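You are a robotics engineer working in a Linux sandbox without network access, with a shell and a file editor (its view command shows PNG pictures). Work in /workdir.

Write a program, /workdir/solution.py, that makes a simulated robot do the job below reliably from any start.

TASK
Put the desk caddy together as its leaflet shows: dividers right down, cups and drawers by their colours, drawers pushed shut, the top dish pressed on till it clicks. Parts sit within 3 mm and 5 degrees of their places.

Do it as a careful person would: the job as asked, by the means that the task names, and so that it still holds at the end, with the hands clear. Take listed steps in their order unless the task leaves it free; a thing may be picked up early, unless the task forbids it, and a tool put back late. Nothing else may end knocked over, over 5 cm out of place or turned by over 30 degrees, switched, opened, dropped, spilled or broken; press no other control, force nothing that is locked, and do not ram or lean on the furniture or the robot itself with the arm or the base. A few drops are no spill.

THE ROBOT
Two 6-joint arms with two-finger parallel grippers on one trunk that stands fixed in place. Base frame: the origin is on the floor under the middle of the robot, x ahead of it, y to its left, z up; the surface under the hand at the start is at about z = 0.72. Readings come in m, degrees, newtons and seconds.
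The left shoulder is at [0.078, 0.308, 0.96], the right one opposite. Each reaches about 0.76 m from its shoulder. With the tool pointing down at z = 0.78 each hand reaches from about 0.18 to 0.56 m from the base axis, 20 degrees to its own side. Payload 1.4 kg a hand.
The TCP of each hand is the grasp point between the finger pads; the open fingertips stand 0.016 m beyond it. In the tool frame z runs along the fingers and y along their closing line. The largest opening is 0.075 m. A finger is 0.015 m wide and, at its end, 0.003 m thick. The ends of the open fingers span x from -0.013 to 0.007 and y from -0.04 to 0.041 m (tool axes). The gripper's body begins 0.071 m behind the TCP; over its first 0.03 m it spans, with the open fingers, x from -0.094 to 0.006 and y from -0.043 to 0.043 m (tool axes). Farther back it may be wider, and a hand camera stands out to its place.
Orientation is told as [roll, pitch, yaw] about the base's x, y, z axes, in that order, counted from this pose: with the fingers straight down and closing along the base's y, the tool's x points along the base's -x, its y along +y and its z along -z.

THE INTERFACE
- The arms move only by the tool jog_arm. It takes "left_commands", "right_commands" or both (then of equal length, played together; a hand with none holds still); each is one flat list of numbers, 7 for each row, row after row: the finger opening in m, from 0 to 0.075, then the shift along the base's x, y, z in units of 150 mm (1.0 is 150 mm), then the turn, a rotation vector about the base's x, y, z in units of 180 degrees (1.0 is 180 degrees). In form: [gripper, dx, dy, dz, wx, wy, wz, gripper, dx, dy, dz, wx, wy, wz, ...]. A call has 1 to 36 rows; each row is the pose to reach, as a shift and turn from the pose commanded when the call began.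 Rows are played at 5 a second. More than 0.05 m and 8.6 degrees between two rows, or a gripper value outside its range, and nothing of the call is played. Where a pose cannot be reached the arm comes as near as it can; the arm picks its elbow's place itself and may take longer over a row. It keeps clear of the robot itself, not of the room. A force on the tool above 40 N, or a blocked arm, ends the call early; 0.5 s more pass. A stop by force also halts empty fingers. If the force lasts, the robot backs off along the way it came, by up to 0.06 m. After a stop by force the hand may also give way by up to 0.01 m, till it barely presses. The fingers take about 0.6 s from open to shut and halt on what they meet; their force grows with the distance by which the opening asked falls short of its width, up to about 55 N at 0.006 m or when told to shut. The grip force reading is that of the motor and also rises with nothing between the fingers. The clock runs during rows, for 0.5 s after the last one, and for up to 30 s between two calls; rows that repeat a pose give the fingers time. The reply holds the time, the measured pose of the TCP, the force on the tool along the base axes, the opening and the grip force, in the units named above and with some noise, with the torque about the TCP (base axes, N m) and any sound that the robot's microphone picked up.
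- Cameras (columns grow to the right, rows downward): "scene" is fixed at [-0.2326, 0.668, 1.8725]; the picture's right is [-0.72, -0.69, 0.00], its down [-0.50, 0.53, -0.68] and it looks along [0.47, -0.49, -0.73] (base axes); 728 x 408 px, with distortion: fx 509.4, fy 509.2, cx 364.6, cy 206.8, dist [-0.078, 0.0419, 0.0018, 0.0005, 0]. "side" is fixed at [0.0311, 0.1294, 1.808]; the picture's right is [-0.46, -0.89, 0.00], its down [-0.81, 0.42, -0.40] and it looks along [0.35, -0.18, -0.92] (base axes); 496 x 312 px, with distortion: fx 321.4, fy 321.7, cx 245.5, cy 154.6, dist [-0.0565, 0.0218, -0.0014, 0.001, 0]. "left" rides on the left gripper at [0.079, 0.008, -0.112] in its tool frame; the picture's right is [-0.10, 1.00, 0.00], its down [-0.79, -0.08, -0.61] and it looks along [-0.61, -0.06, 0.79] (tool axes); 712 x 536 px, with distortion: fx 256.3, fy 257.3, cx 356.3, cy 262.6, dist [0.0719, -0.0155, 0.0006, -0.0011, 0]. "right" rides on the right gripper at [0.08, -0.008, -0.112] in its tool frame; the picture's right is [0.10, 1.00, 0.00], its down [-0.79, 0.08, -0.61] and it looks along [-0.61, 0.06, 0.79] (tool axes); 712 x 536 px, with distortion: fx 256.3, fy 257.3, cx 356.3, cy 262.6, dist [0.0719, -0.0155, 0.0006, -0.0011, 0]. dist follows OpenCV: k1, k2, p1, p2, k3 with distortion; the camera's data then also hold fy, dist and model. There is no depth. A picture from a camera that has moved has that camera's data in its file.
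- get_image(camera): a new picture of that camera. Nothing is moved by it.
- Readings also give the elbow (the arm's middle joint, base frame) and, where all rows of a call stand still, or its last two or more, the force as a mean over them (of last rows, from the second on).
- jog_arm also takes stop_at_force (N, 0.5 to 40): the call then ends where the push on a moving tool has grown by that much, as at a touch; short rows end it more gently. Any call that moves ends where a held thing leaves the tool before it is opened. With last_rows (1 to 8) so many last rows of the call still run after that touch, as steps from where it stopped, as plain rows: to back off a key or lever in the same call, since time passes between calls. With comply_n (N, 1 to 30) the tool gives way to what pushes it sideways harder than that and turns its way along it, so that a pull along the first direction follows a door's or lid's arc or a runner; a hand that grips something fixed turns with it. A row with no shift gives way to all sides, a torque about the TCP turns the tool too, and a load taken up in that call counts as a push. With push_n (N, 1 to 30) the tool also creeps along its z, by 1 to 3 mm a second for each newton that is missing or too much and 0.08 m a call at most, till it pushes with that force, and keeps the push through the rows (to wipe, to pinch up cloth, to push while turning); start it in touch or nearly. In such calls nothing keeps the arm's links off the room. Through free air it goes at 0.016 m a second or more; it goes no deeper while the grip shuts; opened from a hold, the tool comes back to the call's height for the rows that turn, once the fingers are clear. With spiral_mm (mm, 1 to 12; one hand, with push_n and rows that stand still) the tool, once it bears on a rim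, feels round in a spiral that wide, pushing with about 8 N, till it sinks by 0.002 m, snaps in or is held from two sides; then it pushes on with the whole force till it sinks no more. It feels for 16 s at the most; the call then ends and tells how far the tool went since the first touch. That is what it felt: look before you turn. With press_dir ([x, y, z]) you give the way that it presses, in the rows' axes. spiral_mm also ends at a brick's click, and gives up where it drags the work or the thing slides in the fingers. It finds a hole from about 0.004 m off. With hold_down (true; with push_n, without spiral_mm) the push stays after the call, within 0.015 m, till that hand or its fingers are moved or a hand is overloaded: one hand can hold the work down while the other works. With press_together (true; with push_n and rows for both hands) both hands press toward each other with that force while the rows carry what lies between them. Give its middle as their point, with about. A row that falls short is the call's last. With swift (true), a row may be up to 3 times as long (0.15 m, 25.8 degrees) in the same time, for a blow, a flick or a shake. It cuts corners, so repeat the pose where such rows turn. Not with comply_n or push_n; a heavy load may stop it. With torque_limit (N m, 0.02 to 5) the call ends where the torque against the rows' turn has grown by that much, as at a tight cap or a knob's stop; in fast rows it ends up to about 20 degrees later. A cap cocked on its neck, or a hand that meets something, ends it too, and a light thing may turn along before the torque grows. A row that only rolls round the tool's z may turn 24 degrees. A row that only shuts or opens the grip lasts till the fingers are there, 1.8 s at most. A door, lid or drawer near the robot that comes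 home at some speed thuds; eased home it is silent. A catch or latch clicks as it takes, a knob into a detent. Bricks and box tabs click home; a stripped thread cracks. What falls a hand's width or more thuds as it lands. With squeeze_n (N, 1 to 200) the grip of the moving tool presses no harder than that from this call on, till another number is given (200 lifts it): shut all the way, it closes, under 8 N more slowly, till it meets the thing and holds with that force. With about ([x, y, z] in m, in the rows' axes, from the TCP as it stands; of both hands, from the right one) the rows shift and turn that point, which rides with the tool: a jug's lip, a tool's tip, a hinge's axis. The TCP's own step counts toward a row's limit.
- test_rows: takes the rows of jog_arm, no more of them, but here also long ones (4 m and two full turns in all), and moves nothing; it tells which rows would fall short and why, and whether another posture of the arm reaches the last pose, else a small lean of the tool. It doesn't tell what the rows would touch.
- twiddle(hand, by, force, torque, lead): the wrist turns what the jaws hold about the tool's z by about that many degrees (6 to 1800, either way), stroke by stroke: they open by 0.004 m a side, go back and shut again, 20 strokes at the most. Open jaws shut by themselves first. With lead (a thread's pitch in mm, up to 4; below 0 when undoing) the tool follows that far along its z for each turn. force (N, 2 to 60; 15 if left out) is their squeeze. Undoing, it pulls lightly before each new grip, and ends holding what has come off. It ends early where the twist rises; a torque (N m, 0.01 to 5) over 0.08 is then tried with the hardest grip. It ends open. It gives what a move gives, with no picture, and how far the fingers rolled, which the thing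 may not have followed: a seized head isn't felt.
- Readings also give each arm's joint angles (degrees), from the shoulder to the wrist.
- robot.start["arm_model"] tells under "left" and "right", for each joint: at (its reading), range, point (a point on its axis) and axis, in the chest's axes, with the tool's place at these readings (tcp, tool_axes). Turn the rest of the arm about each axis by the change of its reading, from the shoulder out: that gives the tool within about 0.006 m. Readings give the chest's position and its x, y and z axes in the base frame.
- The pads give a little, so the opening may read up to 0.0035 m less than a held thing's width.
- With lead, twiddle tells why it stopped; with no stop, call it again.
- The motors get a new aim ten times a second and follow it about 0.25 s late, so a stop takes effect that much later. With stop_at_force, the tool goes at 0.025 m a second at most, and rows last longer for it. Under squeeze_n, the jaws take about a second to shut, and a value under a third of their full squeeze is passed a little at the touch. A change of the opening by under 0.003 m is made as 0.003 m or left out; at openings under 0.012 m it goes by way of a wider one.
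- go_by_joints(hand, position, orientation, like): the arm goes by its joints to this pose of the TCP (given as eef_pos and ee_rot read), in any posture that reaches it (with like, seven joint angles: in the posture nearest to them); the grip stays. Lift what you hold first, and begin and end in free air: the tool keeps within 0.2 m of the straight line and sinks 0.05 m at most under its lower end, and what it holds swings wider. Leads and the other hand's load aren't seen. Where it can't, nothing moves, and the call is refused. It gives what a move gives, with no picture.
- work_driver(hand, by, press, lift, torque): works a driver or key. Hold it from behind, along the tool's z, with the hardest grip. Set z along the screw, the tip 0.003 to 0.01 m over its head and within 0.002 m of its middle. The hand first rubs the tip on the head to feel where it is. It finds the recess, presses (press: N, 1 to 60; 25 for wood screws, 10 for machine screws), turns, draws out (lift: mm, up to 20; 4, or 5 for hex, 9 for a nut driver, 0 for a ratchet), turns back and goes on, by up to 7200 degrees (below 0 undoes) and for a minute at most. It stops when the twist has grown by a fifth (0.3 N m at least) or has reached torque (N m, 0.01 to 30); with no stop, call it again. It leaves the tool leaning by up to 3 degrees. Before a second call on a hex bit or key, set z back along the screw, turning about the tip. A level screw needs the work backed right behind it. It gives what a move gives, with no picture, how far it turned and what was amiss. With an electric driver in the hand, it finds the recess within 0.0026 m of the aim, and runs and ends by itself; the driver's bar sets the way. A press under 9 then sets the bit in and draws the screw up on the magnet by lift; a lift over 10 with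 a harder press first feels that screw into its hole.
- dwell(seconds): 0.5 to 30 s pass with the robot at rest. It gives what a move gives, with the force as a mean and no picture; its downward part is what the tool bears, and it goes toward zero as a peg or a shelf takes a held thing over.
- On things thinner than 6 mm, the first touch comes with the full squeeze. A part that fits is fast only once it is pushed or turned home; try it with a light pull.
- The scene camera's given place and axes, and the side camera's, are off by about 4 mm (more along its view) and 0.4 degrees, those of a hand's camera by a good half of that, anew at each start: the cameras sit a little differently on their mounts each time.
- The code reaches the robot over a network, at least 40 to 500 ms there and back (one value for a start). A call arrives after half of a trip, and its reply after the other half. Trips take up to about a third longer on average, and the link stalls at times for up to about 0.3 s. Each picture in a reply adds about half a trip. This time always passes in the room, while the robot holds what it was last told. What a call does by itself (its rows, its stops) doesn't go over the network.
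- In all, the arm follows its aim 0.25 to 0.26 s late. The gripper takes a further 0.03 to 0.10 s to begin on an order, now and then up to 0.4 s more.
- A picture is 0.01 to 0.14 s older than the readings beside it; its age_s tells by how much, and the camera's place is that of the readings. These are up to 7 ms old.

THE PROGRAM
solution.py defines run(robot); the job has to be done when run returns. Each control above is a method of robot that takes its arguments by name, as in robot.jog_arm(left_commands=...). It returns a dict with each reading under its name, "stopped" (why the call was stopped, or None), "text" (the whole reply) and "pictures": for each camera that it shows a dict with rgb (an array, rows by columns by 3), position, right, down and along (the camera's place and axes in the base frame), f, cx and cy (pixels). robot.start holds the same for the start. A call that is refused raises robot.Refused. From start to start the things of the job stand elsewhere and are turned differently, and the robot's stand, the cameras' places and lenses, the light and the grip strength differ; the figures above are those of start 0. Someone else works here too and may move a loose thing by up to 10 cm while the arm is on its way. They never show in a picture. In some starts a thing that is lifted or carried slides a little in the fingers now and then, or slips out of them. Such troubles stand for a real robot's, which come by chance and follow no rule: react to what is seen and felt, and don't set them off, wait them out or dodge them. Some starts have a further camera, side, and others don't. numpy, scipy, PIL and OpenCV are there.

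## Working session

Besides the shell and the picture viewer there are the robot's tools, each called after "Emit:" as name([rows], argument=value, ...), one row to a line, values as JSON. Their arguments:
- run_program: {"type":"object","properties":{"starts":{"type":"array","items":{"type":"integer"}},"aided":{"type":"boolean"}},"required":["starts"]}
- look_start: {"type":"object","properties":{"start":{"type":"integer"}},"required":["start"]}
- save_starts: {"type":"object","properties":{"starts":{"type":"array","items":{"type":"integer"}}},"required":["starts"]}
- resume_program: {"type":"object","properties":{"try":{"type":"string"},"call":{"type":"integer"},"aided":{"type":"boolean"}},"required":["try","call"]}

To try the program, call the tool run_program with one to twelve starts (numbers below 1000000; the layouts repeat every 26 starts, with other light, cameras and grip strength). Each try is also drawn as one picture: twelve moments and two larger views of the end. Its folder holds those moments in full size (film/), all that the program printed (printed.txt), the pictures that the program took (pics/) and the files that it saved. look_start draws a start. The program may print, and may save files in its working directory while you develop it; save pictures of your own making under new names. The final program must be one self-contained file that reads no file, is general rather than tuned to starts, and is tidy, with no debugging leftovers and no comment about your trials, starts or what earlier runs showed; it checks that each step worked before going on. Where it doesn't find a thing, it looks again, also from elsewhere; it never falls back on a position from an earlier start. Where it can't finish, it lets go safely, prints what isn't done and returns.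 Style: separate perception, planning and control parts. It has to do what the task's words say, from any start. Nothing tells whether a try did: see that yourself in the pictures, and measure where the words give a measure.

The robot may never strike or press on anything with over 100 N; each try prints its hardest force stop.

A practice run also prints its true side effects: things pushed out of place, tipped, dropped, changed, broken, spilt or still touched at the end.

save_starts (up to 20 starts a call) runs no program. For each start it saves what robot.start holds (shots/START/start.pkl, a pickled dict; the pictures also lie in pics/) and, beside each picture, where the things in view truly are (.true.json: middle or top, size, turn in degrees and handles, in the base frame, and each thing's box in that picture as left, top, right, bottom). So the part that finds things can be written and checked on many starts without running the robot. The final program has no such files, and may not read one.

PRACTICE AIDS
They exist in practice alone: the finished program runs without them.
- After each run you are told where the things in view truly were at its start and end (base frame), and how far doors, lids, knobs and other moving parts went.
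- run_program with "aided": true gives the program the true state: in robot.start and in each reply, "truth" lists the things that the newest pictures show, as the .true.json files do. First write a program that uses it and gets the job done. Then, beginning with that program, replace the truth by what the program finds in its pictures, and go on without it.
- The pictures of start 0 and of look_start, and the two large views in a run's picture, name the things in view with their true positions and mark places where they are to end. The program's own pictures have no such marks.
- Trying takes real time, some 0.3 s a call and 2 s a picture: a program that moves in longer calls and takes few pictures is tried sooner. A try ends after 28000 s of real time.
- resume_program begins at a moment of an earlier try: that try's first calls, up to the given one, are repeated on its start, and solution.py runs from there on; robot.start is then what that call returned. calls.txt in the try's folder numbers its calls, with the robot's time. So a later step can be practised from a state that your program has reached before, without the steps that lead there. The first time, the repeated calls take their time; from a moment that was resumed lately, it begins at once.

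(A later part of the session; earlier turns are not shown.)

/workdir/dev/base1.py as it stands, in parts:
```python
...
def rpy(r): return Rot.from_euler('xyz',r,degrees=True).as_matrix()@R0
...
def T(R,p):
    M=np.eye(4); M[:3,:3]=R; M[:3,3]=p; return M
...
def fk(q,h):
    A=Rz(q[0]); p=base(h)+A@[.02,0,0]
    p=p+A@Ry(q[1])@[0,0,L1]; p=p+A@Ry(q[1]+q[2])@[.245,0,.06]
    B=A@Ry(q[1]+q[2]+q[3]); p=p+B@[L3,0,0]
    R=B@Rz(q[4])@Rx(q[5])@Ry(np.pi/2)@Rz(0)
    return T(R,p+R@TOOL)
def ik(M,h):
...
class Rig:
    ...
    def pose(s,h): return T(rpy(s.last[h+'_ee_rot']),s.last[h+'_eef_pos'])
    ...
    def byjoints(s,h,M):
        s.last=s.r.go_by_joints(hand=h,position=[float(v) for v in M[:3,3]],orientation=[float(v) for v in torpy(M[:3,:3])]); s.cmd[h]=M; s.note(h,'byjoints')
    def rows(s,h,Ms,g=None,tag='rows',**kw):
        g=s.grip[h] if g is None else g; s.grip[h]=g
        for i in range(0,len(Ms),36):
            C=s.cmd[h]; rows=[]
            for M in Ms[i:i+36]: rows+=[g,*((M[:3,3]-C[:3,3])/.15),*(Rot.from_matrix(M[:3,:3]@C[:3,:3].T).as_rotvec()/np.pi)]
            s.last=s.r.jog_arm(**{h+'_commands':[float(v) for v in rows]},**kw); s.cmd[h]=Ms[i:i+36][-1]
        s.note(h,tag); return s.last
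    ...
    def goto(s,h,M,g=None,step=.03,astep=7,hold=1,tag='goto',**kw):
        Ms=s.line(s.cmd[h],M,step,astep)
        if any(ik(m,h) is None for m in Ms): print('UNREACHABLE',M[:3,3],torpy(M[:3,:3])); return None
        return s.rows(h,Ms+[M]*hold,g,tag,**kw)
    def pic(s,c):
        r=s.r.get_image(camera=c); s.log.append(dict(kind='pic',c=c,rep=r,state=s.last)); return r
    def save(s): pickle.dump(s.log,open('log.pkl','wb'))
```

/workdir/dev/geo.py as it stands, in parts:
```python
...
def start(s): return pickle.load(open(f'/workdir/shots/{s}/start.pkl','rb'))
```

View /workdir/view/a.png

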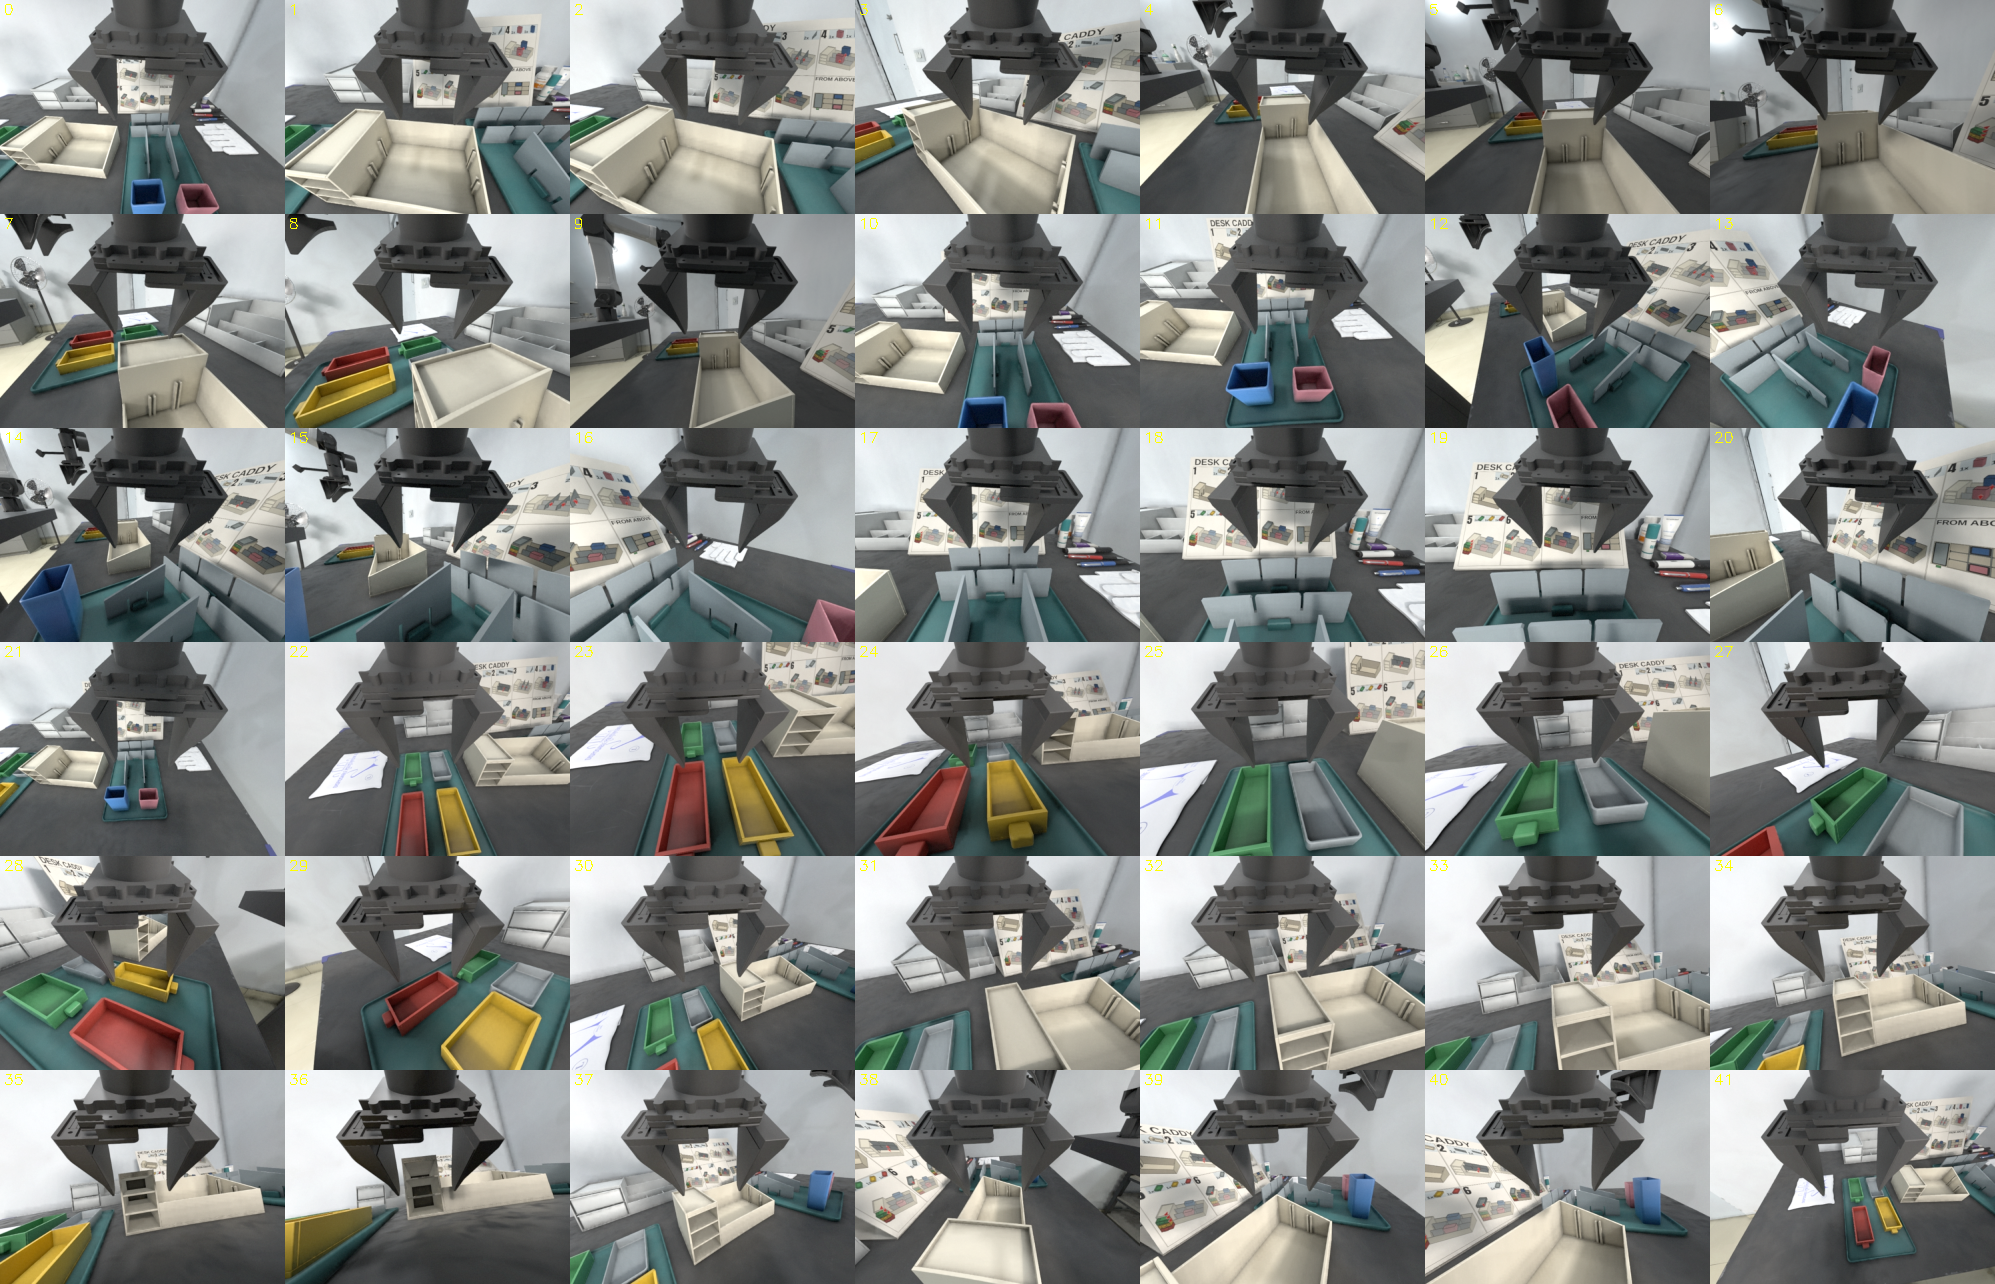

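```bash
cd /workdir; cat dev/base1.py > solution.py; cat >> solution.py <<'EOF'

def P(x,y,z,tilt,yaw,roll=0): return T(rpy([roll,-tilt,yaw]),[x,y,z])
def run(robot):
    g=Rig(robot); h='right'; rng=np.random.default_rng(0)
    g.byjoints('left',P(.30,.35,1.0,5,0)); g.byjoints(h,P(.45,-.09,.88,20,70))
    q0=ik(g.cmd[h],h); EK=np.radians([.17,.7,.35,.25,.25,.13]); ES=np.radians([.5,1.05,.8,.6,.5,.4]); out=[]
    def go(qs): g.rows(h,[fk(q,h) for q in qs],tag='quiet')
    for mode in 'ACDEFGHI':
        E=[]
        for k in range(14):
            q=g.q(h); qs=q0+np.radians(rng.uniform(-.7,.7,6)); s=np.sign(qs-q)
            if mode=='A': go([qs+s*EK]*2)
            if mode=='C': go([qs+s*ES*1.6*(1-i/10)*(-1)**i for i in range(11)])
            if mode=='D': go([qs+s*ES*1.3*(1-i/16)*(-1)**(i//2) for i in range(17)])
            if mode=='E':
                m=np.array([0,0,0,1,1,1]); qs=np.where(m,qs,q); go([qs+m*s*ES*2*(1-i/10)*(-1)**i for i in range(11)])
            if mode=='F': go([qs+s*ES*1.6*(1-i/30)*(-1)**i for i in range(31)])
            if mode=='G':
                qs=q0+np.radians(rng.uniform(1.5,3,6))*(-1)**k; s=np.sign(qs-q); go([q+(qs-q)*i/4+s*EK for i in(1,2,3,4,4)])
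            if mode=='H': go([qs+s*ES*1.3*(1-i/34)*(-1)**(i//2) for i in range(35)])
            if mode=='I':
                qs=q0+np.radians(rng.uniform(1.5,3,6))*(-1)**k; s=np.sign(qs-q); go([q+(qs-q)*i/12+s*EK for i in range(1,13)])
            E.append((g.q(h)-qs,s,qs-q,np.r_[(g.pose(h)-fk(qs,h))[:3,3],0,0,0]))
        E=np.array(E); d=np.degrees(E[:,0]); out.append(E)
        print(mode,'mean',d.mean(0).round(2),'along',(d*E[:,1]).mean(0).round(2),'sd',(d-d.mean(0)-(d*E[:,1]).mean(0)*E[:,1]).std(0).round(2),'xyz',(E[:,3,:3].mean(0)*1e3).round(1),(E[:,3,:3].std(0)*1e3).round(2))
    pickle.dump(out,open('fine.pkl','wb'))
    g.byjoints(h,P(.35,-.35,.95,10,0))
    for x,z,tilt in((.30,.80,25),(.27,.80,30),(.27,.74,30),(.25,.80,30),(.27,.82,40),(.27,.74,45),(.23,.80,25),(.30,.75,45),(.33,.75,60)):
        C=g.cmd['left']; rows=[]
        for M in (P(.36,.05,.90,tilt,0),P(x,.05,z,tilt,0)): rows+=[.075,*((M[:3,3]-C[:3,3])/.15),*(Rot.from_matrix(M[:3,:3]@C[:3,:3].T).as_rotvec()/np.pi)]
        print(x,z,tilt,ik(M,'left') is not None,robot.test_rows(left_commands=[float(v) for v in rows])['text'][:250])
EOF
```

```text
(no output)
```

Emit:
run_program(starts=[2,7], aided=true)

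```text
start 2: the program crashed; ended at 198 s after 66 calls; force stops 0; side effects: none; picture: runs/009_start2/film.png
truly, at the start (base frame, m): caddy body middle [0.502, -0.039, 0.77], turned -95.0 degrees; low long divider middle [0.557, -0.303, 0.751], turned -79.0 degrees; tall long divider middle [0.606, -0.294, 0.759], turned -79.0 degrees; sloped cross divider middle [0.46, -0.286, 0.762], turned -79.0 degrees; sloped cross divider middle [0.473, -0.355, 0.762], turned -79.0 degrees; blue pen cup middle [0.35, -0.297, 0.773], turned -79.0 degrees; pink clip cup middle [0.367, -0.385, 0.761], turned -79.0 degrees; red caddy drawer middle [0.414, 0.263, 0.737], turned -85.0 degrees; yellow caddy drawer middle [0.421, 0.177, 0.737], turned -85.0 degrees; green caddy drawer middle [0.568, 0.276, 0.737], turned -85.0 degrees; caddy top dish middle [0.578, 0.19, 0.735], turned -85.0 degrees; caddy dividers tray middle [0.478, -0.318, 0.729], turned -79.0 degrees; caddy drawers tray middle [0.493, 0.226, 0.725], turned -85.0 degrees; loose stack of plastic gloves middle [0.584, -0.548, 0.723], its own corners [[0.527, -0.481, 0.722], [0.524, -0.614, 0.723], [0.664, -0.604, 0.723], [0.644, -0.473, 0.722]], 100% lying open
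truly, at the end (base frame, m): caddy body middle [0.502, -0.039, 0.77], turned -95.0 degrees; low long divider middle [0.557, -0.303, 0.751], turned -79.0 degrees; tall long divider middle [0.606, -0.294, 0.759], turned -79.0 degrees; sloped cross divider middle [0.46, -0.286, 0.762], turned -79.0 degrees; sloped cross divider middle [0.473, -0.355, 0.762], turned -79.0 degrees; blue pen cup middle [0.35, -0.297, 0.773], turned -79.0 degrees; pink clip cup middle [0.367, -0.385, 0.761], turned -79.0 degrees; red caddy drawer middle [0.414, 0.263, 0.737], turned -85.0 degrees; yellow caddy drawer middle [0.421, 0.177, 0.737], turned -85.0 degrees; green caddy drawer middle [0.568, 0.276, 0.737], turned -85.0 degrees; caddy top dish middle [0.578, 0.19, 0.735], turned -85.0 degrees; caddy dividers tray middle [0.478, -0.318, 0.729], turned -79.0 degrees; caddy drawers tray middle [0.493, 0.226, 0.725], turned -85.0 degrees; desk caddy leaflet middle [0.823, -0.243, 0.853], turned -90.0 degrees; packet of large gloves middle [0.611, 0.442, 0.723], its own corners [[0.498, 0.349, 0.721], [0.613, 0.355, 0.72], [0.613, 0.53, 0.72], [0.499, 0.534, 0.726]], 75% lying open
byjoints left [0.3  0.35 1.  ] -> [0.3043, 0.3514, 0.9994] [0.4, -5.4, 0.2] [1.7, 0.6, 0.8] 0.075 0.1 None t 1.3 []
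byjoints right [ 0.45 -0.09  0.88] -> [0.4481, -0.0908, 0.8813] [-0.1, -19.9, 69.8] [-2.5, -0.5, 0.0] 0.075 0.0 None t 2.4 []
A mean [ 0.06  0.06  0.03  0.03 -0.13  0.03] along [-0.   -0.06  0.07  0.03 -0.01 -0.02] sd [0.06 0.13 0.25 0.2  0.11 0.1 ] xyz [-0.4 -0.1 -0.6] [1.01 0.66 1.34]
C mean [ 0.02  0.11  0.07  0.01 -0.05 -0.  ] along [ 0.01  0.02  0.06  0.02 -0.01 -0.05] sd [0.04 0.09 0.15 0.19 0.04 0.11] xyz [-0.5 -0.2 -1.1] [0.41 0.35 0.54]
D mean [ 0.    0.11  0.07  0.02 -0.04  0.04] along [-0.01  0.04 -0.03 -0.03  0.03  0.01] sd [0.04 0.07 0.16 0.16 0.1  0.07] xyz [-0.5 -0.4 -1.2] [0.75 0.54 0.86]
E mean [-0.01  0.   -0.    0.06 -0.02  0.  ] along [-0.01 -0.    0.02  0.09  0.03 -0.01] sd [0.04 0.06 0.13 0.2  0.07 0.09] xyz [-0.2 -0.2 -0. ] [0.57 0.35 0.4 ]
Traceback (most recent call last):
  File "solution.py", line 78, in run
    if mode=='F': go([qs+s*ES*1.6*(1-i/30)*(-1)**i for i in range(31)])
                  ~~^^^^^^^^^^^^^^^^^^^^^^^^^^^^^^^^^^^^^^^^^^^^^^^^^^^
  File "solution.py", line 68, in go
    def go(qs): g.rows(h,[fk(q,h) for q in qs],tag='quiet')
                ~~~~~~^^^^^^^^^^^^^^^^^^^^^^^^^^^^^^^^^^^^^
  File "solution.py", line 49, in rows
    s.last=s.r.jog_arm(**{h+'_commands':[float(v) for v in rows]},**kw); s.cmd[h]=Ms[i:i+36][-1]
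           ~~~~~~~~~~~^^^^^^^^^^^^^^^^^^^^^^^^^^^^^^^^^^^^^^^^^^^^^^^^^
Refused: row 2 steps farther than a row can; nothing moved

start 7: the program crashed; ended at 205 s after 66 calls; force stops 0; side effects: none; picture: runs/009_start7/film.png
truly, at the start (base frame, m): caddy body middle [0.51, 0.021, 0.77], turned -93.0 degrees; low long divider middle [0.599, -0.241, 0.751], turned -81.0 degrees; tall long divider middle [0.648, -0.233, 0.759], turned -81.0 degrees; sloped cross divider middle [0.502, -0.221, 0.762], turned -81.0 degrees; sloped cross divider middle [0.513, -0.29, 0.762], turned -81.0 degrees; blue pen cup middle [0.392, -0.229, 0.773], turned -81.0 degrees; pink clip cup middle [0.406, -0.318, 0.761], turned -81.0 degrees; red caddy drawer middle [0.455, 0.323, 0.737], turned -95.0 degrees; yellow caddy drawer middle [0.448, 0.238, 0.737], turned -95.0 degrees; green caddy drawer middle [0.609, 0.31, 0.737], turned -95.0 degrees; caddy top dish middle [0.605, 0.224, 0.735], turned -95.0 degrees; caddy drawers tray middle [0.527, 0.274, 0.725], turned -95.0 degrees; caddy dividers tray middle [0.52, -0.254, 0.729], turned -81.0 degrees
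truly, at the end (base frame, m): caddy body middle [0.51, 0.021, 0.77], turned -93.0 degrees; low long divider middle [0.599, -0.241, 0.751], turned -81.0 degrees; tall long divider middle [0.648, -0.233, 0.759], turned -81.0 degrees; sloped cross divider middle [0.502, -0.221, 0.762], turned -81.0 degrees; sloped cross divider middle [0.513, -0.29, 0.762], turned -81.0 degrees; blue pen cup middle [0.392, -0.229, 0.773], turned -81.0 degrees; pink clip cup middle [0.406, -0.318, 0.761], turned -81.0 degrees; red caddy drawer middle [0.455, 0.323, 0.737], turned -95.0 degrees; yellow caddy drawer middle [0.448, 0.238, 0.737], turned -95.0 degrees; green caddy drawer middle [0.609, 0.31, 0.737], turned -95.0 degrees; caddy top dish middle [0.605, 0.224, 0.735], turned -95.0 degrees; caddy dividers tray middle [0.52, -0.254, 0.729], turned -81.0 degrees; caddy drawers tray middle [0.527, 0.274, 0.725], turned -95.0 degrees; desk caddy leaflet middle [0.851, -0.195, 0.853], turned -88.0 degrees
byjoints left [0.3  0.35 1.  ] -> [0.2999, 0.3505, 0.9968] [0.1, -4.4, -0.3] [1.2, 0.2, 0.0] 0.075 0.0 None t 1.1 []
byjoints right [ 0.45 -0.09  0.88] -> [0.4494, -0.0889, 0.8833] [-0.2, -20.4, 69.9] [-1.3, 0.0, 0.0] 0.075 0.0 None t 2.7 []
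A mean [ 0.09  0.08  0.12 -0.03  0.02  0.05] along [ 0.04 -0.16  0.12  0.01  0.07 -0.03] sd [0.08 0.24 0.38 0.28 0.13 0.08] xyz [-0.9  0.4 -1.1] [1.24 0.64 1.64]
C mean [-0.01  0.13  0.07  0.03 -0.01 -0.05] along [-0.01  0.04  0.01  0.05  0.04  0.05] sd [0.11 0.15 0.2  0.16 0.11 0.07] xyz [-0.5 -0.4 -1.3] [0.63 0.69 1.06]
D mean [-0.07  0.22 -0.02  0.12  0.01 -0.01] along [ 0.02 -0.09  0.01  0.    0.01 -0.  ] sd [0.08 0.17 0.21 0.21 0.09 0.11] xyz [-0.4 -0.8 -1.6] [0.55 0.67 1.09]
E mean [-0.02 -0.    0.01  0.08  0.02 -0.07] along [-0.    0.   -0.01 -0.09 -0.01 -0.01] sd [0.06 0.05 0.15 0.15 0.06 0.09] xyz [-0.3 -0.2 -0.1] [0.65 0.52 0.49]
Traceback (most recent call last):
  File "solution.py", line 78, in run
    if mode=='F': go([qs+s*ES*1.6*(1-i/30)*(-1)**i for i in range(31)])
                  ~~^^^^^^^^^^^^^^^^^^^^^^^^^^^^^^^^^^^^^^^^^^^^^^^^^^^
  File "solution.py", line 68, in go
    def go(qs): g.rows(h,[fk(q,h) for q in qs],tag='quiet')
                ~~~~~~^^^^^^^^^^^^^^^^^^^^^^^^^^^^^^^^^^^^^
  File "solution.py", line 49, in rows
    s.last=s.r.jog_arm(**{h+'_commands':[float(v) for v in rows]},**kw); s.cmd[h]=Ms[i:i+36][-1]
           ~~~~~~~~~~~^^^^^^^^^^^^^^^^^^^^^^^^^^^^^^^^^^^^^^^^^^^^^^^^^
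Refused: row 2 steps farther than a row can; nothing moved
```

```bash
cd /workdir; cat dev/base1.py > solution.py; cat >> solution.py <<'EOF'

def P(x,y,z,tilt,yaw,roll=0): return T(rpy([roll,-tilt,yaw]),[x,y,z])
def run(robot):
    g=Rig(robot)
    g.byjoints('left',P(.32,.33,1.0,5,0)); g.byjoints('right',P(.32,-.33,1.0,5,0))
    for h,s,y0 in(('right',1,0),('left',-1,-.05)):
        for x,y,z,t,w in((.42,-.30,.97,12,0),(.52,-.28,.88,22,0),(.46,-.27,.89,20,60),(.46,-.33,.89,20,-45),(.43,-.14,.97,12,20),(.47,-.08,.90,20,70),(.50,-.04,.90,22,0),(.40,-.10,.90,40,35),(.35,-.30,1.0,5,0)):
            g.goto(h,P(x,y*s+y0,z,t,w*s),tag='quiet')
            if z<1: g.pic(h)
    g.save()
    g.byjoints('right',P(.35,-.35,.95,10,0))
    for x,z,tilt in((.30,.80,25),(.27,.80,30),(.27,.74,30),(.25,.80,30),(.27,.82,40),(.27,.74,45),(.23,.80,25),(.30,.75,45),(.33,.75,60)):
        C=g.cmd['left']; rows=[]
        for M in (P(.36,.05,.90,tilt,0),P(x,.05,z,tilt,0)): rows+=[.075,*((M[:3,3]-C[:3,3])/.15),*(Rot.from_matrix(M[:3,:3]@C[:3,:3].T).as_rotvec()/np.pi)]
        print(x,z,tilt,ik(M,'left') is not None,robot.test_rows(left_commands=[float(v) for v in rows])['text'][:150]) if robot.start['left_eef_pos'][1]>.44 else 0
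EOF
```

```text
(no output)
```

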